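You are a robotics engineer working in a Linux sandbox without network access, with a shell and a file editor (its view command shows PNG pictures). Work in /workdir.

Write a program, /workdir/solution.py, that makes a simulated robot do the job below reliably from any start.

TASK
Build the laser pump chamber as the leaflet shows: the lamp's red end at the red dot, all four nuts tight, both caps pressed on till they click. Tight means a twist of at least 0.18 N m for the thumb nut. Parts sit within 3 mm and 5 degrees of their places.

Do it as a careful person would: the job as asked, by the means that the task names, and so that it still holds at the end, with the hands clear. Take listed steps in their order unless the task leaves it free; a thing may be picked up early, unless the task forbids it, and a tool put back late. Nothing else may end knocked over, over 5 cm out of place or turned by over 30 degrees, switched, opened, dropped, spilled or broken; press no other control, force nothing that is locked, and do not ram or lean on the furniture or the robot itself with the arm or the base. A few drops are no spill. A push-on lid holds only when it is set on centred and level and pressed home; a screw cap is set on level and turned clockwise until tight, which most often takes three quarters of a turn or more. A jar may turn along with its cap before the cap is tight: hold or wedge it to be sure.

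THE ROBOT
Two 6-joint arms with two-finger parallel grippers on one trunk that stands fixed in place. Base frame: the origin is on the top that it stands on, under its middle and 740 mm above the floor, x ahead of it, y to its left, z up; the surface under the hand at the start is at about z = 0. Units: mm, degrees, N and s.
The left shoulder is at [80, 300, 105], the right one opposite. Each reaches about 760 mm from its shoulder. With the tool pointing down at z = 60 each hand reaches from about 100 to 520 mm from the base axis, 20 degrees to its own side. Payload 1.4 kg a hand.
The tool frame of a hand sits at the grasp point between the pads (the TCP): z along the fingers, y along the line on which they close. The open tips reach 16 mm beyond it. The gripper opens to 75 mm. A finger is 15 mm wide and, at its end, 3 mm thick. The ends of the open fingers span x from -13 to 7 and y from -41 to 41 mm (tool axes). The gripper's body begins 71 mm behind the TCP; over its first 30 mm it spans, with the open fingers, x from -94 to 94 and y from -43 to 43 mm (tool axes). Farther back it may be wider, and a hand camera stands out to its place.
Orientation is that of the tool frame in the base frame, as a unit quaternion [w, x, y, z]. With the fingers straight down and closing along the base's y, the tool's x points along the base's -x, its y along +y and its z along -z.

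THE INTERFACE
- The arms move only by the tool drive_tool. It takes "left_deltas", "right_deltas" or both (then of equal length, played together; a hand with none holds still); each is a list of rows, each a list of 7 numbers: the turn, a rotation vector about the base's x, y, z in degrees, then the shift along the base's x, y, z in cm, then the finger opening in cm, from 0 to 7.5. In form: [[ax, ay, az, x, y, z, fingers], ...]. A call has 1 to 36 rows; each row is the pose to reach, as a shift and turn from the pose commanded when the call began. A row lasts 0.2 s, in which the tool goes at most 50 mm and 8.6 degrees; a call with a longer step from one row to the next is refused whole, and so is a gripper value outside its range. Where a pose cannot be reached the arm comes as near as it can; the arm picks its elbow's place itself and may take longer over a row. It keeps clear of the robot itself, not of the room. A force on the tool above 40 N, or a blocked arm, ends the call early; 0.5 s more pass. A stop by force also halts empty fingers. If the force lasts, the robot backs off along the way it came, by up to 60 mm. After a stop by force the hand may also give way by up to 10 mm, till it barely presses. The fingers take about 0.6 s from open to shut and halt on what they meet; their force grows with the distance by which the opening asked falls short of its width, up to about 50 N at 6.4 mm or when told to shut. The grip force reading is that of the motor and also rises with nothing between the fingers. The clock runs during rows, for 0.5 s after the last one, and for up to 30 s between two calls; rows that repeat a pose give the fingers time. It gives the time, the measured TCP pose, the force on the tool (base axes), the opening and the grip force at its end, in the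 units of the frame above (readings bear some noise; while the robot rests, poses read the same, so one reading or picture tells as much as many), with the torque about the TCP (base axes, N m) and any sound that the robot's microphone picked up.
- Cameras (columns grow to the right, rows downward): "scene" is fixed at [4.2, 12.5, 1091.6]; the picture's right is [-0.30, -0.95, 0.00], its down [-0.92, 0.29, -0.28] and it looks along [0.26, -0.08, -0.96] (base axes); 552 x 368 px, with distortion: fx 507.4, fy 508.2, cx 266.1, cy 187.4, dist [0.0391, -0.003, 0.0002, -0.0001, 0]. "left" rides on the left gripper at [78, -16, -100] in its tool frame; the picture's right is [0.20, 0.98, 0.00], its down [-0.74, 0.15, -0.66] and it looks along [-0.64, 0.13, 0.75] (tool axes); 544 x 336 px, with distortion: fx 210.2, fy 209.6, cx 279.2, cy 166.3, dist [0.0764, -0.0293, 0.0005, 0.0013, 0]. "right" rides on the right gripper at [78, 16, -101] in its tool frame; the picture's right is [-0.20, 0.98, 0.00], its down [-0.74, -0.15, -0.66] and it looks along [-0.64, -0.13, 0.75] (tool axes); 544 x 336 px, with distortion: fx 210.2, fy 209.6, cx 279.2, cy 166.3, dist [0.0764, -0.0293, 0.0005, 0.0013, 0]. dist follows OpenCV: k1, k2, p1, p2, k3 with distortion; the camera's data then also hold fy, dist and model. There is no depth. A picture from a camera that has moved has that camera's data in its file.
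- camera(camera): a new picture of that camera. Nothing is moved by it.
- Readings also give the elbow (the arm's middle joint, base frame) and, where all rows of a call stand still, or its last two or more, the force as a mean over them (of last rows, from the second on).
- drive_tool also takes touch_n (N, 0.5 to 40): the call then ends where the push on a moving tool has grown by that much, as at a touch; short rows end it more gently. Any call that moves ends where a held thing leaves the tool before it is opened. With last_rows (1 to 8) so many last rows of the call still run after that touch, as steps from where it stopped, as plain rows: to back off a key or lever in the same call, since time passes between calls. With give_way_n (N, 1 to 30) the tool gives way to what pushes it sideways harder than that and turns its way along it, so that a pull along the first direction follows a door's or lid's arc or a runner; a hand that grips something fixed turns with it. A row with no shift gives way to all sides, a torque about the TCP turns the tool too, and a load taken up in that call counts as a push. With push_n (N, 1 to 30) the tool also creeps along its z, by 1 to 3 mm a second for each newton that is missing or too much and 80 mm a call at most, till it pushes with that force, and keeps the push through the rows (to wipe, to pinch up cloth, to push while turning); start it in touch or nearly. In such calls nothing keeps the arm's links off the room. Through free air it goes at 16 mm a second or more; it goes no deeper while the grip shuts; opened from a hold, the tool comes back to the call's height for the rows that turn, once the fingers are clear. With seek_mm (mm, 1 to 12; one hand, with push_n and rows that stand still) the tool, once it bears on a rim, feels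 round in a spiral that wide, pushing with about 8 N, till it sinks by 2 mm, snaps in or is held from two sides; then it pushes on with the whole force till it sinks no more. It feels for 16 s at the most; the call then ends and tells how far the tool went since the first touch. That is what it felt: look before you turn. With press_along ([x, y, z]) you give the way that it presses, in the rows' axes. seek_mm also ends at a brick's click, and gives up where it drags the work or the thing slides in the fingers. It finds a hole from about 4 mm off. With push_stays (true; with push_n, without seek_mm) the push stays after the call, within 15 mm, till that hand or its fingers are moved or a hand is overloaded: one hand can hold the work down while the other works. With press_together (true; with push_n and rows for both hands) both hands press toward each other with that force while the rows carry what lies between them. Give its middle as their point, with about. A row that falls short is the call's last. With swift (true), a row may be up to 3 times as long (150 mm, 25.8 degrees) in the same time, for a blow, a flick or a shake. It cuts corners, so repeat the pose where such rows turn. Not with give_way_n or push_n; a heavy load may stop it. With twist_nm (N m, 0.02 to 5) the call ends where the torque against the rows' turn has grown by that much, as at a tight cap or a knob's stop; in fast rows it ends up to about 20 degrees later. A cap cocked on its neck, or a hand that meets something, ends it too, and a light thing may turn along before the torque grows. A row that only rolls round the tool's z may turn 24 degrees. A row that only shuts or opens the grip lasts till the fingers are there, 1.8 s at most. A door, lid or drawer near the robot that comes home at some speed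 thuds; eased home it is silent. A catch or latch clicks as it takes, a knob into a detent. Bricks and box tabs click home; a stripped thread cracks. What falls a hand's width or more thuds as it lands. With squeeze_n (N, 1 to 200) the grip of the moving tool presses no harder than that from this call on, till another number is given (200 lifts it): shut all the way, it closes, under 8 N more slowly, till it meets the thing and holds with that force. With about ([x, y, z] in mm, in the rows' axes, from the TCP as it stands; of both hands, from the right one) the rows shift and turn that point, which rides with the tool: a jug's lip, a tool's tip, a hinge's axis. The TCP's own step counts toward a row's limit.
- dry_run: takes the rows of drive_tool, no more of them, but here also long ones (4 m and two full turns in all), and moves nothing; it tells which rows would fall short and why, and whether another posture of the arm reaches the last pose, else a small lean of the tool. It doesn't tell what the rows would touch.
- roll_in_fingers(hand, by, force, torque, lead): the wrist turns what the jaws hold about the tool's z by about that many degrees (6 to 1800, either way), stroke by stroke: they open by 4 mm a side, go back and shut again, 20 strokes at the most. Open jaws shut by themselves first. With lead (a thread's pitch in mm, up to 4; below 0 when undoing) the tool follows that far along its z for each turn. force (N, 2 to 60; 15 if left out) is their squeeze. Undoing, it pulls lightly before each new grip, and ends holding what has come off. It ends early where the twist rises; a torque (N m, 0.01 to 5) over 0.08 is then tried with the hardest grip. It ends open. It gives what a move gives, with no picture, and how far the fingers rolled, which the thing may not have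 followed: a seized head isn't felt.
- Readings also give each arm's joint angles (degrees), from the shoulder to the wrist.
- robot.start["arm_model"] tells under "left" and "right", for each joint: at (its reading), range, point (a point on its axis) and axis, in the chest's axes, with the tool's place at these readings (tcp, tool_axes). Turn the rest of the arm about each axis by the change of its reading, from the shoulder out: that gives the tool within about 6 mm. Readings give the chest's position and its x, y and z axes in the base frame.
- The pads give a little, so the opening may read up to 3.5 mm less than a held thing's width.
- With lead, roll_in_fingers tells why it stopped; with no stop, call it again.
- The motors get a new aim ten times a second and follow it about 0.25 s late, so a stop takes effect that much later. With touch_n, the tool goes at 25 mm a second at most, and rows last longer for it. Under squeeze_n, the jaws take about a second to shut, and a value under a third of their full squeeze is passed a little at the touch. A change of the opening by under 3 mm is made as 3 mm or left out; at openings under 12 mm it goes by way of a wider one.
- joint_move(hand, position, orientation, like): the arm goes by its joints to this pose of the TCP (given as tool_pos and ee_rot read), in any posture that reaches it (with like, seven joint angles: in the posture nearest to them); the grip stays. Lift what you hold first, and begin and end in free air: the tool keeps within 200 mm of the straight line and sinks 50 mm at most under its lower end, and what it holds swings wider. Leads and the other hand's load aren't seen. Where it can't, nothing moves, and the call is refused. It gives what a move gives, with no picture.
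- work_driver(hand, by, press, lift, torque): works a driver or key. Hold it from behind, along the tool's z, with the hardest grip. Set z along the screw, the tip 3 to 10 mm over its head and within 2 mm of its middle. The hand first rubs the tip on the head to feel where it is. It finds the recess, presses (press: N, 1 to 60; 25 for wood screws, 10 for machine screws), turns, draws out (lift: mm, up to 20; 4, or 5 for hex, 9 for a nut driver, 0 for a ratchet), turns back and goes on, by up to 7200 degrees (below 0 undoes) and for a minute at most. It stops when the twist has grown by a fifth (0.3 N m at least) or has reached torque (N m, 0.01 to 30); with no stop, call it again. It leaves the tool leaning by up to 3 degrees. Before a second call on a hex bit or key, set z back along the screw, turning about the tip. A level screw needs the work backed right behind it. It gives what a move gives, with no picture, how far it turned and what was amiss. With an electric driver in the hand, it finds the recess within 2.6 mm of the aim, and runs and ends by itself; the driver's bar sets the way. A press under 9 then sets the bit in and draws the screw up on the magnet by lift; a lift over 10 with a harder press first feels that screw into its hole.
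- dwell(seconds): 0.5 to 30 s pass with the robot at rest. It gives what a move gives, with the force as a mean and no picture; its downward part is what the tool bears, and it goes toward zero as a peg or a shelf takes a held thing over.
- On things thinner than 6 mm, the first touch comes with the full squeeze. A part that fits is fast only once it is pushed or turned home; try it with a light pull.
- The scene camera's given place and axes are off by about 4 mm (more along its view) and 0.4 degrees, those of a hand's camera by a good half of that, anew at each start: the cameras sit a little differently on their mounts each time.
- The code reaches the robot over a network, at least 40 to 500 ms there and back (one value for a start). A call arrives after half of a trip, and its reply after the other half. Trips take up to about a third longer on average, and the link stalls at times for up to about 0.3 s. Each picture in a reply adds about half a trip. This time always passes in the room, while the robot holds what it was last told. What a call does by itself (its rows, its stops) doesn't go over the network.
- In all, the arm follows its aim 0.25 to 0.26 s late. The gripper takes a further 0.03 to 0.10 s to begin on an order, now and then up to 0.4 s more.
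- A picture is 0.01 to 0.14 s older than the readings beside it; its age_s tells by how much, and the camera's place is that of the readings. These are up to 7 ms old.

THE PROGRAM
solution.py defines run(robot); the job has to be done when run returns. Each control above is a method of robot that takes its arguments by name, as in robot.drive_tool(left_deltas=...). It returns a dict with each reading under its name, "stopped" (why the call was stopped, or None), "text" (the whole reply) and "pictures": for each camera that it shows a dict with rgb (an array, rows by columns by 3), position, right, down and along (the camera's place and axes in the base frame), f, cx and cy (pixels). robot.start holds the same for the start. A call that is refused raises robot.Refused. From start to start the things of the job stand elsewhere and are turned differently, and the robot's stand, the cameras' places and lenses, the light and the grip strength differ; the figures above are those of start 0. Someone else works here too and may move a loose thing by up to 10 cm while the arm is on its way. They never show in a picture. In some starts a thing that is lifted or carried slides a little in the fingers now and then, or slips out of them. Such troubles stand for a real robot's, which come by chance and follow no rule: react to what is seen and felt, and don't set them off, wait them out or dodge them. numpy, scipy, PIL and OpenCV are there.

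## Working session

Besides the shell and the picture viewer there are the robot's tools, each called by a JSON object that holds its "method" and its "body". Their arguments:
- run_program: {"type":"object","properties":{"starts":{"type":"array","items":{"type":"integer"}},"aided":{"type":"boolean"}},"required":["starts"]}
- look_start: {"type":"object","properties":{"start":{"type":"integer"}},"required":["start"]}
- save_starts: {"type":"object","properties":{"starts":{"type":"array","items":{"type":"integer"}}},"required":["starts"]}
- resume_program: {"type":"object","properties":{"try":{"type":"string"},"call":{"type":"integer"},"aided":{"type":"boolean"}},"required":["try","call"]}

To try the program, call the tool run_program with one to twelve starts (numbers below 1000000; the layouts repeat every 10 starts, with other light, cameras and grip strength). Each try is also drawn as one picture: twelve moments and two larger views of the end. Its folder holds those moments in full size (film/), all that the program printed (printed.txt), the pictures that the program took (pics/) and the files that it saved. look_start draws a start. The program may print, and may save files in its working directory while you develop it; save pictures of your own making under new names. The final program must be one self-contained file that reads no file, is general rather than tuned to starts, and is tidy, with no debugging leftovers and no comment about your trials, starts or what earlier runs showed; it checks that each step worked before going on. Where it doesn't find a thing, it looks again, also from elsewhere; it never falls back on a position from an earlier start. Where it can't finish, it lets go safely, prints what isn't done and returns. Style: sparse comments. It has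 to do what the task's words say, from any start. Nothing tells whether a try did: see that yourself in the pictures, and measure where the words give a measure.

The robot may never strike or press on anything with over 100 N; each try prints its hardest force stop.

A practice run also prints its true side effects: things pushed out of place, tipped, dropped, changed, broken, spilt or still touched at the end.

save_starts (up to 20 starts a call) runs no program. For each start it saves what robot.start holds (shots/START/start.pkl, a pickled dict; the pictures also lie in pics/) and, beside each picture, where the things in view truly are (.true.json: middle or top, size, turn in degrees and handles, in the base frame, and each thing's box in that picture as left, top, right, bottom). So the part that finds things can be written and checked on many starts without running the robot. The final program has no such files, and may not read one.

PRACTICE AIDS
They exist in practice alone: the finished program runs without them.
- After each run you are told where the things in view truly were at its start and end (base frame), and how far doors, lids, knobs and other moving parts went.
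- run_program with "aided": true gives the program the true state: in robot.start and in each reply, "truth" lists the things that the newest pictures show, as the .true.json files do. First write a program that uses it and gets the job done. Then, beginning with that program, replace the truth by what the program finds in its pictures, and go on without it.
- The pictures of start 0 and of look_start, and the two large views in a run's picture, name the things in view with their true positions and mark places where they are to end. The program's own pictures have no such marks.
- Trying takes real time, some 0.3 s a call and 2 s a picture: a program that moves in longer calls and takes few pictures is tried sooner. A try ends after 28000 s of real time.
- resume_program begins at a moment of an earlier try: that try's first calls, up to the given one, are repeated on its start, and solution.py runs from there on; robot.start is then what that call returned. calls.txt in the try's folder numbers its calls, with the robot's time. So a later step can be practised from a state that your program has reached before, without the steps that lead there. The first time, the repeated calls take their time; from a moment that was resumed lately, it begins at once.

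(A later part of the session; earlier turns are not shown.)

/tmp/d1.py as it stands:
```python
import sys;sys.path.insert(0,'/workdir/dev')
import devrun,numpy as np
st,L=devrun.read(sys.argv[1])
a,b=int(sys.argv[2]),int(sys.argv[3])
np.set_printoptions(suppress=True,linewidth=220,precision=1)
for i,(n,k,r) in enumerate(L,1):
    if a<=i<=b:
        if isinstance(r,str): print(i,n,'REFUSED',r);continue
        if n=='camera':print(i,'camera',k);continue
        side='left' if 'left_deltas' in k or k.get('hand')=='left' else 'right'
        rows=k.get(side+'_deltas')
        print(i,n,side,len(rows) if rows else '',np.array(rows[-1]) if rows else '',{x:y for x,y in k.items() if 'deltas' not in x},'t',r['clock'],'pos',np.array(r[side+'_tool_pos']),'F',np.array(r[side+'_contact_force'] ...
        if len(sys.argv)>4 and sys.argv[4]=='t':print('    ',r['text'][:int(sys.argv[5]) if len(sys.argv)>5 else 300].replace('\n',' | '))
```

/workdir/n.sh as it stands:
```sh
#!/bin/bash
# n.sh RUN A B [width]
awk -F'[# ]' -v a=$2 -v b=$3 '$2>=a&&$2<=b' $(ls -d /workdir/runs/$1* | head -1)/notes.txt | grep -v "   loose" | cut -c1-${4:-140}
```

```bash
cd /workdir && sed -n 280,340p dev/p6_job.py
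```

```text
    def is_open(self, plan, *onward):
        self.make_way(plan.arm)
        return plan.arm.reaches([over(plan.take, 38), plan.take, over(plan.take, 38), *onward])

    def choose(self, plans, whim):
        for plan in sorted(plans, key=lambda p: p.cost + whim * RANDOM.random())[:30]:
            if self.is_open(plan, raised(plan.put, 40), plan.put, plan.put @ at(0, 0, -40)):
                note('plan', plan.kind.name, plan.cost, plan.arm.side, plan.spare, 180 - tilt(plan.take), (inv(plan.pose) @ plan.take)[:3, 3], yaw_of(plan.take), yaw_of(plan.put), plan.put[:3, 3], 180 - tilt(plan.put))
                return plan
        return None

    # ------------------------------------------------------------ picking

    def refit(self, view, kind, pose, sigma, base=None, tries=4):
        """Finds a part near where it is thought to be. Returns its pose and how well the picture agrees."""
        found, share = fit_part([view], kind, pose, sigma, self.table.assembly(base), tries)
        seen, right = view.filling(kind, found)
        note('refit', kind.name, share, seen, right, offset(pose, found), truth(view, kind, found))
        shot(view, [(kind.shape, found, True)] + [(*other, False) for other in self.table.assembly(base)])
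        return found, share if right > 0.2 or seen < 0.15 or share > 0.6 else 0

    def pick(self, plan):
        table, arm, kind, pose = self.table, plan.arm, plan.kind, plan.pose
        grasp = inv(pose) @ plan.take
        self.travel(arm, over(plan.take, 38), min(75, plan.width + 30))
        sigma = np.array([4, 4, 3, 2, 2, 3] if kind in table.fallen else [4, 4, 1.5, 0.4, 0.4, 3])
        enough = 0.45 if kind.axis == 2 else 0.3
        for slack in (1, 2):
            view = arm.look()
            table.sight_base(arm, view, slack)
            found, share = self.refit(view, kind, pose, sigma * [slack, slack, 1, 1, 1, slack], tries=4 * slack ** 2)
            if share >= enough:
                break
        table.forget(kind, pose)
        if share < enough:
            table.scan(view)
            raise Retry(f'the {kind.name} is not where it was', (kind, pose))
        arm.opening = float(plan.width + plan.spare)
        arm.line(over(found @ grasp, 24))
        if plan.spare < 16:
            arm.settle(over(found @ grasp, 24), 0.8)
        arm.feel(over(found @ grasp, 1))
        miss = offset(arm.pose, found @ grasp)
        if norm(miss) > 8:
            arm.line(over(arm.pose, 30))
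            raise Retry(f'the {kind.name} did not come between the fingers', (kind, found), fell=kind in table.fallen)
        pose, share = self.refit(arm.look(), kind, found, [1.5, 1.5, 1, 0.3, 0.3, 1])
        pose = pose if share > 0.35 else found
        arm.settle(pose @ grasp, 0.8)
        arm.grip(0, kind.squeeze)
        note('gripped', miss, offset(arm.pose, pose @ grasp), arm.gap)
        if abs(arm.gap - plan.width + 0.7) > 3:
            arm.grip(max(plan.width + plan.spare, arm.gap + 5))
            arm.line(over(arm.pose, 30))
            raise Retry(f'the fingers did not close on the {kind.name}', (kind, pose), fell=True)
        held = inv(arm.pose) @ pose
        arm.kind, arm.held, arm.match = kind, nudge(held, offset(held, inv(grasp)) * [0, 1, 0, 1, 0, 1]), 0
        self.origin = pose
        arm.line(raised(arm.pose, 28))
        self.check_hold(arm, arm.look())
```

```bash
cd /workdir && cat dev/p5_world.py
```

```text
# ---------------------------------------------------------------- the table

class Seat:
    """A place in the assembly, in the base's frame; found is where its part was last seen."""

    def __init__(self, kind, x, y, z, name=''):
        self.kind, self.local, self.found, self.fast = kind, at(x, y, z), None, False
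        self.name = f'{name} {kind.name}'.strip()

    def holds(self, local, roughly=False):
        miss = offset(self.kind.align(self.local, local), local)
        return (np.abs(miss) / (2.2 if roughly else 1) < [2.9, 2.9, 3.5, 4, 4, 4]).all()


class Table:
    """Where the base, the loose parts and the obstacles are."""

    def __init__(self):
        self.base, self.leaflet, self.rests, self.floating = None, None, [], True
        self.sightings, self.fallen = [], set()  # (quality, kind, pose); kinds
        sides = (('right', -54), ('left', 54))
        self.seats = [Seat(SADDLE, 0, y, 0, side) for side, y in sides]
        self.seats += [Seat(FLAT, 0, 0, 0), Seat(ROD, 13, 0, 23.5), Seat(LAMP, -13, 0, 23.5), Seat(ARCH, 0, 0, 10)]
        self.seats += [Seat(CLAMP, 0, y, 24, side) for side, y in sides] + [Seat(COVER, 0, 0, 42)]
        self.seats += [Seat(NUT, x, y, 50, f"{'far' if x > 0 else 'near'} {'left' if y > 0 else 'right'}") for x, y in STUDS]
        self.seats += [Seat(kind, *SPOTS[colour]) for colour, kind in CAPS.items()]

    def assembly(self, base=None):
        base = self.base if base is None else base
        return [(BASE, base)] + [(s.kind.shape, base @ s.found) for s in self.seats if s.found is not None]

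    def wall_room(self, poses, points):
        """How far the points stay from the wall on the right, for each of the poses."""
        return (poses[:, 1, :3] @ points.T).min(1) + poses[:, 1, 3] - self.base[1, 3] + WALL

    def wanted(self):
        return collections.Counter(seat.kind for seat in self.seats if seat.found is None)

    def loose(self):
        """The best sightings that fit together, no more of a kind than are still to be built in."""
        chosen, wanted = [], self.wanted()
        for _, kind, pose in sorted(self.sightings, key=lambda s: -s[0]):
            if wanted[kind] and not any(overlap(kind, pose, *other) for other in chosen):
                chosen.append((kind, pose))
                wanted[kind] -= 1
        return chosen

    def poses(self, kind):
        return [pose for k, pose in self.loose() if k is kind]

    def neighbours(self, kind, pose):
        def gap(part):
            return cdist(apply(pose, kind.points), apply(part[1], part[0].points)).min()
        return sorted((part for part in self.loose() if part[1] is not pose and gap(part) < 25), key=gap)

    def forget(self, kind, pose):
        self.sightings = [s for s in self.sightings if not overlap(kind, pose, *s[1:])]

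    def claim(self, seat):
        """Counts a loose part that lies at the seat as built in."""
        for pose in self.poses(seat.kind):
            local = seat.kind.align(inv(self.base) @ pose, seat.local)
            if seat.holds(local, roughly=True):
                self.forget(seat.kind, pose)
                seat.found = local

    def find_base(self, arm, view):
        """Finds the base from scratch by its blue and its orange disc."""
        fits = []
        for blue, orange in itertools.product(view.blobs('blue', PLATE), view.blobs('orange', PLATE)):
            d = blue - orange
            if abs(norm(d) - 214) < 30 and d[1] > 0:
                guess = at(*(blue + orange) / 2, math.degrees(math.atan2(-d[0], d[1]))) @ at(-30, 0)
                x, share = best_fit([view], lambda x: [(BASE, nudge(guess, x), True)], [6, 6, 6, 3.5, 3.5, 3], 40,
                                    (12, 8, 5, 3, 2, 2))
                fits.append((share, nudge(guess, x)))
        share, seen = max(fits, key=lambda f: f[0], default=(0, None))
        if share > 0.5:
            if self.base is None:
                self.base = at(*seen[:2, 3], PLATE, yaw_of(seen))
            self.learn(arm, view, seen)
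        return share > 0.5

    def learn(self, arm, view, seen):
        in_tool = arm.mount @ inv(view.pose) @ seen
        self.base = arm.learn(view.q, in_tool, self.base, 100 if self.floating else 1e-3)
        tool = arm.actual([view.q])[0][0]
        view.pose = tool @ arm.mount
        return tool @ in_tool

    def sight_base(self, arm, view, slack=1.0, extra=()):
        """Improves the arm's model from the base, if that is in view. Returns the base as seen."""
        hiding = [(shape, m, False) for shape, m in extra]
        if arm.kind:
            hiding.append((arm.kind.shape, view.pose @ inv(arm.mount) @ arm.held, False))

        def items(x):
            return [(shape, m @ at(x[6], x[7], 0, x[8]) if shape is COVER.shape else m, shape in (BASE, COVER.shape))
                    for shape, m in self.assembly(nudge(self.base, x))] + hiding
        if sum(len(o[1]) for o in view.outlines(items(np.zeros(9)))) < 70 or view.distance(self.base) > 300:
            return None
        sigma = np.r_[slack * np.array([2, 2, 2, 0.6, 0.6, 0.5]), 0.4, 0.4, 0.3]
        x, share = best_fit([view], items, sigma, 5, enough=0.6)
        if share < 0.6 or norm(x) > 3: note('base', share, x)
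        return self.learn(arm, view, nudge(self.base, x)) if share > 0.45 else None

    def find_leaflet(self, views):
        """Finds the foot of the leaflet, which leans backwards behind the base."""
        maps = np.array([view.from_above(view.colours['grey'] | view.colours['white'], 0) for view in views])
        white = (maps > 0.7).sum(0) > (maps < 0.1).sum(0)
        x, y = self.base[:2, 3]
        white &= (GRID[..., 0] > x + 130) & (np.abs(GRID[..., 1] - y) < 300)
        rows = np.flatnonzero(white.sum(1) * CELL > 200)
        if len(rows) > 3:
            x, y = GRID[rows[0], 0, 0] - 190, np.percentile(GRID[rows[3], white[rows[3]], 1], (2, 98)).mean()
        self.leaflet = np.array([(x + 190 + 0.75 * z, y + side, z) for z in (0, 18, 250) for side in (-218, 218)])

    def masked(self, view, things):
        """The view without these things and the leaflet; what stands before the leaflet's white margin is kept."""
        view = copy.copy(view)
        margin, sheet = (view.silhouette([self.leaflet[i:i + 4]], np.eye(4)) for i in (0, 2))
        paper = cv2.erode((view.colours['white'] | view.colours['grey']).astype(np.uint8), None) > 0
        view.free = view.free & ~sheet & ~(margin & paper)
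        for shape, m in things:
            view.hide(shape, m)
        return view

    def scan(self, view):
        """Takes up the loose parts that a picture shows, and drops the sightings that it belies."""
        view = self.masked(view, self.assembly())
        found = []
        for kind, count in self.wanted().items():
            for lie in kind.lies if kind in self.fallen else kind.lies[:1]:
                for guess in view.search(kind, lie, 3 if count == 1 else 8):
                    x, share = fit([view], lambda x: [(kind.shape, nudge(guess, x), True)],
                                   [5, 5, 1.5, 0.3, 0.3, 6], (6, 4, 3, 2))
                    pose = nudge(guess, x)
                    quality = share * np.prod(view.filling(kind, pose))
                    if quality > 0.27:
                        found.append((quality * min(1, 270 / view.distance(pose)), kind, pose))
        fresh = []
        for quality, kind, pose in sorted(found, key=lambda f: -f[0] * len(f[1].points) ** 0.15):
            if view.filling(kind, pose)[0] > 0.4:
                fresh.append((quality, kind, pose))
                view.hide(kind.shape, pose)
        for sighting in self.sightings:
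            seen, right = view.filling(*sighting[1:])
            if seen < 0.6 or right > 0.3 or view.distance(sighting[2]) > 350:
                fresh.append(sighting)
        self.sightings = fresh

    def colour_fits(self, views, kind, lie, spot, count=8):
        """Poses near spot, tilted from lie, that put a part's colours where the pictures have them."""
        lie, heights = at(*-apply(lie, kind.middle)) @ lie, cv2.erode(self.heights(), None, iterations=3)
        body = np.vstack([(points + np.roll(points, i, 0)) / 2 for _, points in kind.shape.solids for i in (0, 1, 2)])
        patches = [(colour, cloud([box], 14)) for colour, box in kind.patches_at(lie)]
        homes = np.r_[spot, 40, 0, 0, 0] + RANDOM.uniform(-1, 1, (count, 1, 6)) * [60, 60, 0, 0, 0, 0]
        x = homes + RANDOM.uniform(-1, 1, (count, 600, 6)) * [50, 50, 40, 20, 20, 180]
        for spread in np.geomspace(14, 1, 16):
            poses = np.tile(np.eye(4), (x.size // 6, 1, 1))
            poses[:, :3, :3] = Rotation.from_euler('xyz', x[..., 3:].reshape(-1, 3), degrees=True).as_matrix()
            poses[:, :3, 3] = x[..., :3].reshape(-1, 3)
            poses = poses @ lie
            cost = np.abs(x[..., 3:5]).sum(2).ravel() / 400 + np.maximum(0, -5 - headroom(heights, poses, body)) / 90
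            for view, (colour, points) in itertools.product(views, patches):
                gap = view.strays(colour, points @ poses[:, :3, :3].swapaxes(1, 2) + poses[:, None, :3, 3])
                cost += np.nan_to_num(gap / (gap + spread), nan=0.4).mean(1) * (1 if colour == patches[0][0] else 0.5)
            order = cost.reshape(count, -1).argsort(1)
            x = np.take_along_axis(x, order[:, :15, None], 1).repeat(10, 1)
            x[:, 1:] += 0.7 * spread * RANDOM.normal(size=(count, 149, 6))
        return poses.reshape(count, -1, 4, 4)[range(count), order[:, 0]]

    def find_fallen(self, views, kind, spot):
        """Takes up a part that may lie anyhow and on anything, from pictures of one spot. Returns its pose."""
        things = self.assembly()
        alike = [(k.shape, m) for k, m in self.loose() if k.patches[0][0] == kind.patches[0][0]]
        views = [self.masked(view, alike + [thing for thing in things if thing[0] is kind.shape]) for view in views]
        around = np.linalg.norm(np.mgrid[0:800, -600:600].T - spot, axis=2).T < 50
        levels = [z for z, _ in collections.Counter(self.heights()[around].round()).most_common(3) if z > 0]
        level = [guess for view in views[-3:] for lie in kind.lies for z in [0] + levels
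                 for guess in view.search(kind, raised(lie, z), 2)]
        level += [raised(self.base @ seat.local, z) for seat in self.seats if seat.kind is kind and seat.found is None
                  for z in (0, 5, *kind.catches)]

        def judged(guess, sigma, weight):
            pose, share = fit_part(views, kind, guess, sigma, things, 1, reaches=(9, 6, 4, 3, 2))
            seen, right = np.transpose([view.filling(kind, pose) for view in views])
            quality = share * math.sqrt(np.average(right, weights=seen + 1e-6))
            items = [(kind.shape, pose, True)] + [(shape, m, False) for shape, m in things]
            points = sum(len(outline[1]) for view in views for outline in view.outlines(items))
            local = apply(inv(self.base) @ pose, kind.shape.corners)
            sound = seen.max() > 0.5 and (local[:, 2] + PLATE * (np.abs(local[:, :2]) > (50, 120)).any(1)).min() > -5
            return weight * sound * quality ** 2 * math.sqrt(points), quality, pose

        def best(found, count):
            return sorted(found, key=lambda f: -f[0])[:count]
        found = best([judged(guess, [5, 5, 1.5, 0.7, 0.7, 6], 1) for guess in level if norm(guess[:2, 3] - spot) < 130], 3)
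        note('fallen', len(level), levels, [fmt((s, q, m[:3, 3], tilt(m))) for s, q, m in found])
        found += best([judged(guess, [4, 4, 4, 6, 6, 5], 0.8) for lie in kind.lies[kind.axis == 1:]
                       for guess in self.colour_fits(views, kind, lie, spot)], 3)
        note('  colour', [fmt((s, q, m[:3, 3], tilt(m))) for s, q, m in found[-3:]])
        for lap, count in enumerate((6, 2, 6, 3, 6, 3, 6, 3, 2)):
            if lap > 1 and best(found, 1)[0][1] > 0.5:
                break
            for _, _, pose in best(found, count) * (12 // count):
                pivot = apply(pose, kind.patches[0][1].mean(0))
                shaken = at(*pivot) @ twist(RANDOM.normal(size=6) * [1, 1, 2, 5, 5, 2]) @ at(*-pivot) @ pose
                found.append(judged(shaken, [5, 5, 5, 8, 8, 6], 0.8))
        note('  loose', [fmt((s, q, m[:3, 3], tilt(m))) for s, q, m in best(found[6:], 3)])
        score, quality, pose = best(found, 1)[0]
        if kind.axis == 1:
            pose = kind.align(pose, at(0, 0, 0, yaw_of(pose)))
        if score > 0 and quality > 0.33:
            self.sightings.append((1 + quality, kind, pose))
        return pose

    def heights(self, without=None, floor=0.0):
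        """A map of what stands on the table, in millimetre cells."""
        x, y = np.ogrid[0:800, -600:600]
        (foot, right, _), (_, left, _) = self.leaflet[:2]
        top = np.where((y > right) & (y < left), np.maximum(floor, 1.33 * (x - foot)), floor).astype(np.float32)
        for shape, m in self.assembly() + self.rests + [(kind.shape, m) for kind, m in self.loose()]:
            if without and shape is without[0].shape and norm(offset(m, without[1])[:3]) < 5:
                continue
            for _, points in shape.solids:
                points = apply(m, points)
                lo, hi = np.clip([points[:, :2].min(0), points[:, :2].max(0) + 2] + MAP_ORIGIN, 0, top.shape).astype(int)
                patch = np.zeros(hi - lo, np.float32)
                hull = cv2.convexHull((8 * (points[:, :2] + MAP_ORIGIN - lo)[:, ::-1]).astype(np.int32))
                if patch.size:
                    cv2.fillConvexPoly(patch, hull, points[:, 2].max(), shift=3)
                    np.maximum(top[lo[0]:hi[0], lo[1]:hi[1]], patch, out=top[lo[0]:hi[0], lo[1]:hi[1]])
        return top


MAP_ORIGIN = np.array([0, 600])
WALL = 445


def overlap(kind_a, a, kind_b, b):
    between = (apply(b, kind_b.middle) - apply(a, kind_a.middle)) * [1, 1, 0]
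    return any((np.abs(between @ m[:3, :3]) < kind.size / 2 + 4).all() for kind, m in ((kind_a, a), (kind_b, b)))


def widened(heights, by):
    return cv2.dilate(heights, cv2.getStructuringElement(cv2.MORPH_ELLIPSE, (2 * by + 1,) * 2))


def headroom(heights, poses, points):
    """How far the lowest of the points stands over the map, for each of the poses."""
    world = points @ poses[:, :3, :3].transpose(0, 2, 1) + poses[:, None, :3, 3]
    cells = np.clip((world[..., :2] + MAP_ORIGIN).round(), 0, np.array(heights.shape) - 1).astype(int)
    return (world[..., 2] - heights[cells[..., 0], cells[..., 1]]).min(1)
```

```bash
cd /workdir && cat dev/p4_arm.py
```

```text
# ---------------------------------------------------------------- arms

class Retry(Exception):
    """A step went wrong in a way that another go may mend. lost: a part's kind and its last known pose."""

    def __init__(self, text, lost=None, fell=False):
        super().__init__(text)
        self.lost, self.fell = lost, fell


class Arm(Chain):
    """Moves one hand. Poses are where the tool truly is, as far as that has been learnt."""

    STIFFNESS = np.array([85, 85, 85, 10, 9, 9])  # N m per radian
    SWINGS = np.outer(np.repeat([1, -0.75, 0.55, -0.4, 0.25, -0.1, 0], 2), [0.55, 1.2, 1.2, 0.9, 0.7, 0.6])

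    def __init__(self, robot, side):
        super().__init__(robot.start, side)
        self.robot, self.side = robot, side
        self.sign = 1 if side == 'left' else -1
        self.q = self.home.copy()
        self.opening, self.clicked, self.touching = 75.0, False, False
        self.kind = self.held = self.grey = None
        self.take(robot.start)
        self.aim = self.read
        picture = robot.start['pictures'][side]
        axes = Rotation.from_matrix(np.array([picture['right'], picture['down'], picture['along']]).T)
        self.mount = inv(self.read) @ frame(axes.as_matrix(), picture['position'])

    def take(self, reply):
        w, x, y, z = reply[self.side + '_ee_rot']
        self.read = frame(Rotation.from_quat([x, y, z, w]).as_matrix(), reply[self.side + '_tool_pos'])
        rough = np.array(reply[self.side + '_joint angles'])[self.joints]
        motors = self.solve([self.read], self.nominal, rough, margin=-20)[0][0]
        self.q = np.clip(self.q, motors - self.PLAY, motors + self.PLAY)
        self.gap, self.torque = reply[self.side + '_finger_gap'], reply[self.side + '_moment'][2]
        self.force = np.array(reply[self.side + '_contact_force'])
        self.stopped, self.short = reply['stopped'], 'out of reach' in reply['text']
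        self.clicked |= any(sound in str(reply.get('heard')) for sound in ('snap', 'click'))
        if reply.get('heard') or self.stopped or self.short:
            note('EVENT', reply.get('heard'), str(self.stopped)[:90], self.short)
        if self.stopped or self.short:
            self.aim = self.read
        if self.kind and (self.gap < 4 or 'left the tool' in str(self.stopped)):
            kind, self.kind = self.kind, None
            raise Retry(f'the {kind.name} slipped out of the fingers', (kind, self.pose @ self.held), fell=True)

    @property
    def pose(self):
        return self.actual([self.q])[0][0]

    def call(self, control, deltas, **options):
        rows = [[*map(float, d[3:]), *map(float, d[:3] / 10), self.opening / 10] for d in deltas]
        try:
            return control(**{self.side + '_deltas': rows}, **options)
        except self.robot.Refused as refusal:
            raise Retry(f'a move was refused: {refusal}') from None

    def drive(self, path, in_touch=False, **options):
        """In free air each drive makes up for the lag of the last; in touch that would pile up force."""
        lead = self.PLAY * np.tanh(np.diff(np.vstack([self.q, path]), axis=0) / 0.05)
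        frames = [self.aim if in_touch or self.touching else self.read]
        for goal in self.nominal(path + lead)[0]:
            start, step = frames[-1], offset(frames[-1], goal)
            n = 1 + int(max(norm(step[:3]) / 45, norm(step[3:]) / 8.3))
            frames += [nudge(start, step * (i + 1) / n) for i in range(n)]
        self.touching = in_touch
        for i in range(1, len(frames), 35):
            deltas = list(offset(frames[i - 1], np.array(frames[i:i + 35])))
            reply = self.call(self.robot.drive_tool, deltas + deltas[-1:], **options)
            self.q, self.aim = path[-1] - 2 * lead[-1], frames[-1]
            self.take(reply)
            if self.stopped or self.short:
                break

    def play(self, path, speed=30, **options):
        """Drives through rows of joint angles at about speed mm a row."""
        path = np.vstack([self.q, path])
        frames = self.nominal(path)[0]
        steps = offset(frames[:-1], frames[1:])
        cost = np.max([np.linalg.norm(steps[:, :3], axis=1) / speed, np.linalg.norm(steps[:, 3:], axis=1) / 6,
                       np.abs(np.diff(path, axis=0)).max(1) / 9], 0)
        done = np.r_[0, np.cumsum(cost + 1e-6)]
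        n = math.ceil(done[-1] * 1.25)
        t = np.arange(1, n + 1) / n
        t = done[-1] * (t - 0.24 * np.sin(2 * math.pi * t) / (2 * math.pi))
        self.drive(np.array([np.interp(t, done, joint) for joint in path.T]).T, **options)

    def reaches(self, poses):
        """Whether the arm gets through these poses without meeting the robot itself."""
        stops = self.solve(poses, firmness=1)[0]
        path = np.vstack([np.linspace(self.q, stops[0], 8)[1:], stops[1:]])
        return 'meet' not in self.call(self.robot.dry_run, offset(self.read, self.nominal(path)[0]))['text']

    def near(self, poses):
        return self.solve(poses, start=self.q, firmness=2, margin=1.5)[0]

    def place_on(self, path):
        return int(np.abs(path - self.q).max(1).argmin())

    def line(self, goal, speed=20, **options):
        """Goes straight to a pose; the tool leans if it has to."""
        start = self.pose
        step = offset(start, goal)
        n = 1 + int(norm(step) / 15)
        self.play(self.near([nudge(start, step * (i + 1) / n) for i in range(n)]), speed, **options)

    def feel(self, goal):
        """Goes to a pose unless it touches something. The joints' friction may feign a touch, so it tries twice."""
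        self.line(goal, touch_n=12)
        if self.stopped and norm(offset(self.pose, goal)) > 6:
            self.line(goal, touch_n=12)

    def settle(self, goal, within):
        for _ in range(2):
            miss = offset(self.pose, goal)
            if norm(miss[:2]) > within or abs(miss[2]) > 2 * within or norm(miss[3:]) > 1.2 * within:
                self.line(goal)

    def centre(self, goal):
        """Comes to rest at a nearby pose in dying swings, which leaves no joint held off by its friction."""
        self.drive(self.near([goal]) + self.SWINGS)

    def rub(self, pose, widths, heights, heading=0.0):
        """Sweeps to and fro through a pose, in ever other directions, while sinking."""
        t = np.arange(1, 36)
        sweep = np.linspace(*widths, 35) * np.sin(t * math.pi / 3.5)
        z = np.interp(t, (0, 27, 35), heights)
        shifts = np.c_[sweep * np.cos(heading + 0.2 * t), sweep * np.sin(heading + 0.2 * t), z]
        self.drive(self.near([at(*shift) @ pose for shift in shifts]), in_touch=True)

    def bear(self, pose, forces):
        """Pushes straight down at a pose, a force a row, by loading each joint's spring with its share."""
        q = self.near([pose])
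        levers = -np.degrees(self.nominal(q)[1][0, 2]) / 1000
        self.drive(q + np.degrees(np.outer(forces, levers / self.STIFFNESS)), in_touch=True)

    def relax(self):
        self.line(self.pose, in_touch=True)

    def grip(self, opening, squeeze=200):
        self.opening = float(min(opening, 75))
        self.take(self.call(self.robot.drive_tool, np.zeros((2, 6)), squeeze_n=squeeze))

    def look(self):
        view = View(self.robot.camera(camera=self.side)['pictures'][self.side])
        view.q, view.gap = self.q, self.gap
        if self.grey is not None:
            self.prepare(view)
        return view

    def prepare(self, view):
        view.pose = self.actual([view.q])[0][0] @ self.mount
        view.free &= ~view.silhouette(hand_solids(view.gap), view.pose @ inv(self.mount), 3)
        view.classify(self.grey)

    def find_mount(self, views):
        """Fits the camera's place on the hand to the fingers, which stand out in the mean of the pictures."""
        view = copy.copy(views[0])
        view.image, view.pose = np.mean([v.image for v in views], 0), np.eye(4)
        fingers = finger_edges(75)
        starts = [(0, 0, 0)] + list(itertools.product((-2.5, 2.5), repeat=3))
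        x, share = max((fit([view], lambda x: [(fingers, inv(nudge(self.mount, x)), True)], [2.5] * 3 + [0.15] * 3,
                            (10, 6, 4, 3, 2, 2), [*s, 0, 0, 0]) for s in starts), key=lambda r: r[1])
        note('mount', share, x)
        if share > 0.6:
            self.mount = nudge(self.mount, x)
```

```bash
cd /workdir && cat dev/p2_vis.py
```

```text
# ---------------------------------------------------------------- pictures

CELL = 3
GRID = np.mgrid[110:600:CELL, -500:460:CELL, 0:1].transpose(3, 1, 2, 0)[0].astype(float)


class View:
    """One picture of a hand camera, whose frame is pose."""

    def __init__(self, picture):
        self.image = picture['rgb'].astype(np.float32)
        self.focal = np.array([picture['f'], picture.get('fy', picture['f'])])
        self.centre = np.array([picture['cx'], picture['cy']])
        self.dist = np.array(picture.get('dist', np.zeros(5)), float)
        self.free = np.zeros(self.image.shape[:2], bool)
        self.free[3:-3, 3:-3] = True
        self.pose, self.colours = np.eye(4), None

    def classify(self, grey):
        """Sorts the pixels by colour, given how a grey as bright as the table looks."""
        f = np.log(cv2.GaussianBlur(self.image, (0, 0), 0.8) + 4) - grey
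        light, a, b = f.mean(2), f[..., 0] - f[..., 1], f[..., 2] - f[..., 1]
        plain = np.hypot(a, b) < 0.13
        self.colours = {
            'white': plain & (light > 0.55), 'grey': plain & (a > -0.07) & (light > -0.2),
            'black': (light < -0.42) & (a > -0.1) & (a < 0.15) & (b > -0.15),
            'gold': (a > -0.05) & (a < 0.2 - 0.25 * b) & (b < -0.42), 'orange': (a > 0.2 - 0.25 * b) & (b < -0.45),
            'red': (a > 0.55) & (b > -0.4), 'pink': (a > 0.12) & (b > 0.08),
            'blue': (a < -0.3) & (b > 0.42), 'green': (a < -0.32) & (b < -0.14)}

    def blobs(self, colour, z):
        _, _, stats, middles = cv2.connectedComponentsWithStats((self.colours[colour] & self.free).astype(np.uint8))
        middles = middles[1:][stats[1:, 4] > 50]
        return self.on_level(middles, z) if len(middles) else []

    def from_above(self, layer, z):
        """A layer of the picture laid onto the table's grid at height z; 0.4 where nothing is seen."""
        points = apply(inv(self.pose), GRID + z * UP).astype(np.float32)
        pixels = self.project(points).astype(np.float32)
        pixels[(points[..., 2] < 30) | ((points * points).sum(2) > 430 ** 2)] = -9
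        return cv2.remap(np.where(self.free, layer, 0.4).astype(np.float32), pixels, None, cv2.INTER_LINEAR,
                         borderValue=0.4)

    def search(self, kind, lie, count):
        """The likeliest places for a part that lies on the table like the frame lie."""
        if (self.colours[kind.patches[0][0]] & self.free).sum() < 40:
            return []
        boxes = [apply(lie, box) for _, box in kind.patches_at(lie)]
        maps = [np.minimum(*(self.from_above(self.colours[colour], z) for z in (box[:, 2].min(), box[:, 2].max())))
                for (colour, _), box in zip(kind.patches, boxes)]
        cells = np.argwhere(cv2.blur(maps[0], (2, 2)) > 0.7)
        if len(cells) < 4:
            return []
        half = int(np.linalg.norm(np.vstack(boxes)[:, :2], axis=1).max() / CELL) + 5
        window = tuple(slice(max(lo - 2 * half, 0), hi + 2 * half) for lo, hi in zip(cells.min(0), cells.max(0)))
        grid = GRID[window]
        yaws = np.arange(0, 360 / (len(kind.spins) if abs(lie[2, 2]) > 0.9 else 1), 15 if half < 13 else 6)
        scores = np.zeros((len(yaws),) + grid.shape[:2], np.float32)
        for score, yaw in zip(scores, yaws):
            for layer, box in zip(maps, boxes):
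                inner = np.zeros((2 * half + 1,) * 2, np.uint8)
                hull = cv2.convexHull((8 * (apply(at(0, 0, 0, yaw), box)[:, 1::-1] / CELL + half)).astype(np.int32))
                cv2.fillConvexPoly(inner, hull, 1, shift=3)
                band = cv2.dilate(inner, None, iterations=3) - cv2.dilate(inner, None)
                score += cv2.filter2D(layer[window], -1, inner / inner.sum() - band / band.sum()) / len(maps)
        found, best = [], scores.max(0)
        while len(found) < count and best.max() > 0.35:
            i, j = np.unravel_index(best.argmax(), best.shape)
            place, pivot = at(*grid[i, j], yaws[scores[:, i, j].argmax()]), boxes[0].mean(0)
            spins = (0, -6, 6, -12, 12) if norm(pivot[:2]) > 30 else (0,)
            found.append([place @ at(*pivot, spin) @ at(*-pivot) @ lie for spin in spins])
            best[np.linalg.norm(grid - grid[i, j], axis=2) < 18] = 0
        return sum(found, [])

    def filling(self, kind, m):
        """The share of the part's patches that is in view, and the share of that in the right colour."""
        seen, right = [], []
        for colour, box in kind.patches_at(m):
            points = apply(inv(self.pose) @ m, cloud([box], 4))
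            pixels = self.project(points)
            free = self.lookup(self.free, pixels) & (points[:, 2] > 15)
            seen.append(free.mean())
            right.append((self.lookup(self.colours[colour], pixels) & free).mean())
        return min(seen[0], np.mean(seen)), min(right[0] / (seen[0] + 1e-6), sum(right) / (sum(seen) + 1e-6))

    def strays(self, colour, points):
        """How many millimetres each point of the world is from where the picture has that colour."""
        gaps = cv2.distanceTransform((~(self.free & self.colours[colour])).astype(np.uint8), cv2.DIST_L2, 3)
        points = apply(inv(self.pose), points)
        pixels = self.project(points)
        gap = self.lookup(gaps, pixels) * points[..., 2] / self.focal[0]
        return np.where(self.lookup(self.free, pixels) & (points[..., 2] > 15), gap, np.nan)

    def distance(self, m):
        return norm(m[:3, 3] - self.pose[:3, 3])

    def hide(self, shape, m):
        self.free &= ~self.silhouette([points for _, points in shape.solids], m, 2)

    def project(self, points):
        z = np.maximum(points[..., 2], 1e-3)
        x, y = points[..., 0] / z, points[..., 1] / z
        r = np.minimum(x * x + y * y, 2.6)
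        k1, k2, p1, p2, k3 = self.dist
        g = 1 + r * (k1 + r * (k2 + r * k3))
        return np.stack([x * g + 2 * p1 * x * y + p2 * (r + 2 * x * x),
                         y * g + p1 * (r + 2 * y * y) + 2 * p2 * x * y], -1) * self.focal + self.centre

    def on_level(self, pixels, z):
        """Where the rays through these pixels meet a level plane, in the world."""
        k = np.array([[self.focal[0], 0, self.centre[0]], [0, self.focal[1], self.centre[1]], [0, 0, 1]])
        flat = cv2.undistortPoints(np.array(pixels, float).reshape(-1, 1, 2), k, self.dist).reshape(-1, 2)
        rays = np.c_[flat, np.ones(len(flat))] @ self.pose[:3, :3].T
        return self.pose[:3, 3] + rays * ((z - self.pose[2, 3]) / np.minimum(rays[:, 2:], -1e-3))

    def lookup(self, layer, pixels):
        h, w = self.free.shape
        i = np.clip(pixels.round(), 0, [w - 1, h - 1]).astype(int)
        return layer[i[..., 1], i[..., 0]]

    def silhouette(self, pieces, m, grow=0):
        mask = np.zeros(self.free.shape, np.uint8)
        for points in pieces:
            points = apply(inv(self.pose) @ m, points)
            if points[:, 2].max() > 10:
                points[:, 2] = np.maximum(points[:, 2], 10)
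                hull = cv2.convexHull((8 * self.project(points).clip(-3000, 3000)).astype(np.int32))
                cv2.fillConvexPoly(mask, hull, 1, shift=3)
        return (cv2.dilate(mask, np.ones((2 * grow + 1,) * 2, np.uint8)) if grow else mask) > 0

    def outline(self, shape, m, others):
        """A shape's visible edge points, their pixels and their normals; frames are in the camera's axes."""
        points, tangents = shape.edges(inv(m)[:3, 3])
        seen = apply(m, points)
        pixels = self.project(seen)
        step = self.project(apply(m, points + 0.2 * tangents)) - pixels
        ok = self.lookup(self.free, pixels) & (seen[:, 2] > 15)
        ok &= np.linalg.norm(step, axis=1) * seen[:, 2] > 0.05 * self.focal[0]
        for other, pose in others:
            back = inv(pose)
            ok[ok] = ~other.hides(back[:3, 3], apply(back, seen[ok]), -0.1)
        step = unit(step[ok])
        return points[ok], pixels[ok], np.c_[-step[:, 1], step[:, 0]]

    def outlines(self, items):
        """The outline of each fitted model in a list of (shape, frame, fitted); the rest only hide them."""
        models = [(shape, inv(self.pose) @ m) for shape, m, _ in items]
        for i, (_, _, fitted) in enumerate(items):
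            if fitted:
                outline = self.outline(*models[i], models[:i] + models[i + 1:])
                if len(outline[0]):
                    yield i, *outline

    def snap(self, pixels, normals, reach):
        """Distance along each normal to the likeliest image edge, and a weight for it."""
        k = np.arange(-reach - 1.5, reach + 1.6, 0.5)
        grid = pixels[:, None] + normals[:, None] * k[:, None]
        along = np.c_[normals[:, 1], -normals[:, 0]][:, None]
        line = sum(cv2.remap(self.image, (grid + a * along).astype(np.float32), None, cv2.INTER_CUBIC,
                             borderMode=cv2.BORDER_REPLICATE) for a in (-1.2, 0, 1.2)) / 3
        slope = np.linalg.norm(line[:, 3:-1] + line[:, 4:] - line[:, :-4] - line[:, 1:-3], axis=2) / 2
        before, mid, after, k = slope[:, :-2], slope[:, 1:-1], slope[:, 2:], k[3:-3]
        score = ((mid >= before) & (mid > after)) * mid / (mid + 25) * np.exp(-0.5 * (k / (0.7 * reach)) ** 2)
        rows, i = np.arange(len(pixels)), score.argmax(1)
        a, b, c = before[rows, i], mid[rows, i], after[rows, i]
        found = score.max(1) > 0
        return found * (k[i] + 0.25 * (a - c) / np.minimum(a - 2 * b + c, -1e-6)), found * b * b / (b * b + 144)


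def fit(views, items, sigma, reaches=(5, 3, 2, 2), start=None):
    """Finds the parameters x, near zero by sigma, that lay the models' edges on those of the pictures.

    items(x) lists the models. Returns x and the share of the edge points that match.
    """
    sigma = np.array(sigma, float)
    x = np.zeros(len(sigma)) if start is None else np.array(start, float)
    share = 0.0
    for reach in reaches:
        varied = [items(x + d) for d in 0.01 * np.eye(len(x))]
        rows = []
        for view in views:
            camera = inv(view.pose)
            for i, points, pixels, normals in view.outlines(items(x)):
                moved = np.array([view.project(apply(camera @ v[i][1], points)) - pixels for v in varied])
                rows.append((100 * (moved * normals).sum(2).T, *view.snap(pixels, normals, reach)))
        if sum(len(r[0]) for r in rows) < 12:
            return x, 0.0
        jac, error, weight = (np.concatenate(a) for a in zip(*rows))
        step = np.zeros(len(x))
        for scale in np.geomspace(reach / 2, max(0.45, reach / 5), 5):
            w = weight / (1 + ((error - jac @ step) / scale) ** 2) ** 2 / 0.36
            step = np.linalg.solve(jac.T @ (jac * w[:, None]) + np.diag(sigma ** -2),
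                                   jac.T @ (w * error) - x / sigma ** 2)
        x = x + step
        share = float((weight * np.exp(-0.5 * ((error - jac @ step) / 0.7) ** 2)).mean())
    return x, share


def best_fit(views, items, sigma, tries, reaches=(6, 4, 3, 2), enough=0.68):
    best = (np.zeros(len(sigma)), 0.0)
    for i in range(tries):
        start = RANDOM.normal(size=len(sigma)) * sigma * 0.6 * (i > 0)
        best = max(best, fit(views, items, sigma, reaches, start), key=lambda r: r[1])
        if best[1] > enough:
            break
    return fit(views, items, sigma, (2,), best[0])


def fit_part(views, kind, pose, sigma, others=(), tries=4, within=np.eye(4), **options):
    """Fits a part near its likely pose in the frame within. Returns that pose and how well the pictures agree.

    A tube looks much the same when slid along its axis, so it is tried from several places.
    """
    hiding, fits = [(shape, m, False) for shape, m in others], []
    for slide in (0, 3, -3, 6, -6, 9, -9) if kind.axis == 1 and tries > 1 else (0,):
        start = pose @ at(0, slide)
        x, share = best_fit(views, lambda x: [(kind.shape, within @ nudge(start, x), True)] + hiding, sigma,
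                            1 if slide else tries, **options)
        fits.append((kind.align(nudge(start, x), pose), share - 0.004 * abs(slide)))
    return max(fits, key=lambda f: f[1])
```

```bash
cd /workdir && ./n.sh 030_start84 98 116 200; echo ------; ./n.sh 030_start84 155 172 200; python3 dev/d1.py runs/030_start84* 107 112
```

```text
#100 refit saddle 0.93 1.00 0.40 [-0.4 -0.2 -0.7 0.1 0.1 -0.1] Terr[0.0 -0.3 -0.8]y-92t90
#102 gripped [1.5 1.7 -2.3 0.0 -0.0 -0.1] [0.3 0.4 1.7 0.1 -0.1 -0.2] 23.30
#104 hold saddle 0.95 [-0.0 0.0 -0.7 0.1 -0.3 -0.0] 23.30 Terr[-0.4 -0.6 0.2]y-137t90
#107   set down [-2.2 0.5 0.6 -0.6 2.4 0.6] [-0.3 0.0 3.4]
#110 EVENT None None True
#111 EVENT None stopped in row 3 (right hand): the force on the tool passed its limit at 54 N (the reading False
------
#157 refit saddle 0.80 1.00 0.22 [-0.1 0.1 0.1 0.1 0.2 -0.0] Terr[0.7 0.3 1.4]y52t90
#158 gripped [-0.4 0.1 -1.5 0.0 -0.0 0.1] [-0.3 0.8 -0.5 0.4 0.2 0.5] 23.30
#160 hold saddle 0.93 [-0.3 -0.0 0.1 -0.1 -0.2 -0.3] 23.30 Terr[-0.5 -0.6 1.3]y-122t90
#163   set down [-2.6 -1.5 0.2 -0.8 2.3 0.9] [-0.9 0.6 2.8]
#166 EVENT None None True
#167 EVENT None stopped in row 3 (right hand): the force on the tool passed its limit at 49 N (the reading False
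107 drive_tool right 6 [ 0.  -0.1 -0.4 -0.  -0.1 -1.5  0. ] {'touch_n': 10} t 219.3 pos [ 242.6 -159.1   17.5] F [-0.3  0.   3.4] M [0.13, 0.02, 0.0] gap 23.3 q   
108 drive_tool right 2 [ 0.6 -2.4 -0.5  0.3  0.   0.7  0. ] {} t 220.6 pos [ 243.  -159.4   17.6] F [ 0.2  1.  -0.2] M [0.02, -0.01, 0.01] gap 23.3 q   
109 drive_tool right 4 [ 0.4 -0.7 -0.1  0.   0.   0.5  3.3] {} t 222.2 pos [ 243.2 -162.    23.1] F [ 1.6  0.3 -1. ] M [0.0, -0.03, -0.04] gap 33.3 q   
110 drive_tool right 7 [-0.2 -0.5  0.1 -3.1  0.   1.6  3.3] {} t 223.6 pos [ 237.1 -162.6   28.9] F [12.1 -5.8 -3.1] M [0.38, -0.21, 1.66] gap 33.3 q   
111 drive_tool right 4 [ 0.1 -0.1  0.1 -0.   0.1  5.7  3.3] {} t 225.3 pos [ 240.4 -165.    34.3] F [ 0.4  0.6 -0.5] M [0.04, -0.09, -0.04] gap 33.3 q  stopped in row 3 (right hand): the force on the tool passed its limit at 54 N (the readings are from after the {'stops so far': '1, the hardest at 54 N', 'stopped in row 3 (right hand)': "the force on the tool passed its limit at 54 N (the readings are from after the stop) (hand on the robot's body); the commanded pose is now the measured one"}
112 drive_tool right 24 [ 51.5  50.7 -51.4  -1.5  -0.1   3.6   7.5] {} t 230.9 pos [ 225.4 -165.4   71.3] F [0.4 0.8 0.9] M [-0.06, 0.0, -0.04] gap 75.1 q   {'stops so far': '1, the hardest at 54 N'}
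```

```bash
cd /workdir && cat dev/d1.py; cat dev/devrun.py | head -150; ./n.sh 030_start84 88 100 220
```

```text
import sys;sys.path.insert(0,'/workdir/dev')
import devrun,numpy as np
st,L=devrun.read(sys.argv[1])
a,b=int(sys.argv[2]),int(sys.argv[3])
np.set_printoptions(suppress=True,linewidth=220,precision=1)
import os
n0=int(open(sys.argv[1]+'/from.txt').read().split('_')[-1][:-4]) if os.path.exists(sys.argv[1]+'/from.txt') else 0
for i,(n,k,r) in enumerate(L,n0+1):
    if a<=i<=b:
        if isinstance(r,str): print(i,n,'REFUSED',r);continue
        if n=='dry_run':print(i,'dry',r['text'][:150]);continue
        if n=='camera':print(i,'camera',k);continue
        side='left' if 'left_deltas' in k or k.get('hand')=='left' else 'right'
        rows=k.get(side+'_deltas')
        print(i,n,side,len(rows) if rows else '',np.array(rows[-1]) if rows else '',{x:y for x,y in k.items() if 'deltas' not in x},'t',r['clock'],'pos',np.array(r[side+'_tool_pos']),'F',np.array(r[side+'_contact_force']),'M',r[side+'_moment'],'gap',r[side+'_finger_gap'],'q',np.array(r[side+'_joint angles']) if len(sys.argv)>4 else '',(r['stopped'] or '')[:110],{x:y for x,y in r.items() if not x.startswith(('left','right','chest')) and x not in ('stopped','text','clock','truth','pictures')} or '')
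        if len(sys.argv)>4 and sys.argv[4]=='t':print('    ',r['text'][:int(sys.argv[5]) if len(sys.argv)>5 else 300].replace('\n',' | '))
"""dev wrapper: loads the pieces, logs every call for offline replay"""
import sys,glob,pickle,time,os,traceback,numpy as np,cv2
sys.path.insert(0,'/workdir/dev');sys.path.insert(0,'/workdir')
import types
MOD=sys.modules['job']=types.ModuleType('job');G=MOD.__dict__;N=[0];N0=[0];SAVE=[None]
np.set_printoptions(suppress=True,linewidth=220,precision=2)
def fmt(a):
    if isinstance(a,(float,np.floating)):return f'{a:.2f}'
    if isinstance(a,np.ndarray):return '['+' '.join(f'{x:.1f}' for x in a.ravel())+']'
    if isinstance(a,tuple):return '('+' '.join(fmt(x) for x in a)+')'
    return str(a)
LOG=[]
def note(*a):LOG.append(f'#{N[0]} '+' '.join(fmt(x) for x in a))
def draw(v,items,sc=2):
    im=cv2.resize(v.image.clip(0,255).astype(np.uint8),None,fx=sc,fy=sc,interpolation=cv2.INTER_CUBIC)
    for i,p,px,n in v.outlines(items):
        if 1:
            e,w=v.snap(px,n,2)
            for a,ee,ww in zip(px,e,w):
                c=(0,255,0) if ww>.4 and abs(ee)<.6 else (255,0,0) if ww>.4 else (0,120,255)
                cv2.circle(im,tuple(int(t) for t in ((a+.5)*sc-.5).round()),1,c,-1)
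    return im[::-1,::-1,::-1]
SHOT=[None]
def shot(v,items):
    if SHOT[0]:cv2.imwrite(f'{SHOT[0]}/{N[0]:04d}_{len(os.listdir(SHOT[0]))}.jpg',draw(v,items))
class P(pickle.Pickler):
    def persistent_id(s,o):
        if isinstance(o,G['Kind']):return o.name
        if isinstance(o,(Rec,Replay)):return 'robot'
def checkpoint(job):
    note('CHECKPOINT');job._rs=(G['RANDOM'].bit_generator.state,G.get('RNG'),G.get('DROPPED'))
    if SAVE[0]:P(open(f'{SAVE[0]}/state_{N[0]}.pkl','wb')).dump(job)
def restore(path,robot):
    kinds={k.name:k for k in list(G.values())+list(G['CAPS'].values()) if isinstance(k,G['Kind'])};kinds['robot']=robot
    u=type('U',(pickle.Unpickler,),{'persistent_load':lambda s,n:kinds[n]})(open(path,'rb'))
    N[0]=N0[0]=int(path.split('_')[-1][:-4]);job=u.load()
    if hasattr(job,'_rs'):
        G['RANDOM'].bit_generator.state=job._rs[0]
        if job._rs[1] and 'RNG' in G:G['RNG'],G['DROPPED']=job._rs[1:]
    if 'patch' in G:G['patch'](job)
    return job
def go(robot,state):
    if state:restore(state,robot).work()
    else:G['run'](robot)
LAST=[None]
NAMES={'saddle':'saddle','clamp':'clamp','flat reflector':'flat','arched reflector':'arched','laser rod':'laser rod','lamp':'lamp','cover':'cover','thumb nut':'thumb nut','blue cap':'blue port','orange cap':'orange port'}
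def truth(view,kind,pose):
    T=[t for t in (LAST[0] or []) if NAMES[kind.name] in t['name']]
    if not T:return ''
    p=(view.pose@[0,0,110,1])[:3] if pose is None else (pose@np.r_[(kind.points.min(0)+kind.points.max(0))/2,1])[:3]
    t=min(T,key=lambda t:np.linalg.norm(t['centre']-p))
    return 'T'+(fmt(np.array(t['centre'])) if pose is None else 'err'+fmt(p-t['centre']))+f"y{t['yaw']:.0f}t{t['tilt']}"
G.update(fmt=fmt,truth=truth,checkpoint=checkpoint,note=note,shot=shot,print=lambda *a:(note('PRINT',*a),print(*a)))
def load(extra=None):
    for f in sorted(glob.glob('/workdir/dev/p[0-9]_*.py'))+([extra] if extra else []):exec(compile(open(f).read(),f,'exec'),G)
class Rec:
    def __init__(s,r):
        s.r=r;s.start=r.start;s.Refused=r.Refused;s.f=open('log.pkl','wb');pickle.dump(dict(r.start),s.f)
    def __getattr__(s,name):
        def call(**k):
            N[0]+=1
            try:o=getattr(s.r,name)(**k)
            except s.Refused as e:pickle.dump((name,k,str(e)),s.f);note('REFUSED',e);raise
            pickle.dump((name,k,dict(o)),s.f);s.f.flush();LAST[0]=o.get('truth');open('notes.txt','w').write('\n'.join(LOG)+'\n');return o
        return call
def read(d):
    f=open(d+'/log.pkl','rb');st=pickle.load(f);L=[]
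    try:
        while 1:L.append(pickle.load(f))
    except EOFError:pass
    return st,L
class End(BaseException):pass
class Replay:
    class Refused(Exception):pass
    def __init__(s,d,upto=1e9):s.start,s.L=read(d);s.upto=upto
    def __getattr__(s,name):
        def call(**k):
            i=N[0]-N0[0]
            if i>=len(s.L) or N[0]>=s.upto or s.L[i][0]!=name:raise End()
            o=s.L[i][2];N[0]+=1
            if isinstance(o,str):raise s.Refused(o)
            LAST[0]=o.get('truth')
            return o
        return call
def main(robot,extra=None,state=None):
    if extra:open('extra.py','w').write(open(extra).read())
    load(extra);t=time.process_time();SAVE[0]='.'
    if state:state=glob.glob('/workdir/runs/%s*/state_%d.pkl'%state)[0];open('from.txt','w').write(state)
    try:go(Rec(robot),state)
    except Exception:note(traceback.format_exc());print(traceback.format_exc()[-600:])
    finally:note('cpu',time.process_time()-t);open('notes.txt','w').write('\n'.join(LOG)+'\n')
if __name__=='__main__':
    load(sys.argv[1]+'/extra.py' if os.path.exists(sys.argv[1]+'/extra.py') else None);os.system('rm -rf /tmp/shots;mkdir -p /tmp/shots');SHOT[0]='/tmp/shots'
    d=sys.argv[1];state=open(d+'/from.txt').read() if os.path.exists(d+'/from.txt') else None
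    R=Replay(d,int(sys.argv[2]) if len(sys.argv)>2 else 1e9)
    if len(sys.argv)>3:
        n0=int(state.split('_')[-1][:-4]) if state else 0
        c=[n for n in sorted(int(f.split('_')[-1][:-4]) for f in glob.glob(d+'/state_*.pkl')) if n<int(sys.argv[3])]
        if c:state=f'{d}/state_{c[-1]}.pkl';R.L=R.L[c[-1]-n0:]
    try:go(R,state)
    except End:pass
    finally:open('/tmp/notes.txt','w').write('\n'.join(LOG)+'\n')
#91 refit saddle 0.91 1.00 0.81 [0.1 -0.6 -0.2 -0.1 -0.1 0.0] Terr[-0.3 0.6 0.5]y-90t0
#91 PLACED right saddle 0.91 [0.1 -0.6 -0.2 -0.1 -0.1 0.0] T[333.0 -105.0 32.0]y-90t0
#91 CHECKPOINT
#95 plan saddle 13.72 right 16 0.62 [-0.0 17.0 12.0] -2.47 90.00 [230.0 -150.0 22.2] 64.00
#97 refit saddle 0.93 1.00 0.90 [0.3 0.1 0.3 0.3 -0.3 0.0] Terr[0.4 -0.1 -0.1]y-92t90
#100 refit saddle 0.93 1.00 0.40 [-0.4 -0.2 -0.7 0.1 0.1 -0.1] Terr[0.0 -0.3 -0.8]y-92t90
```

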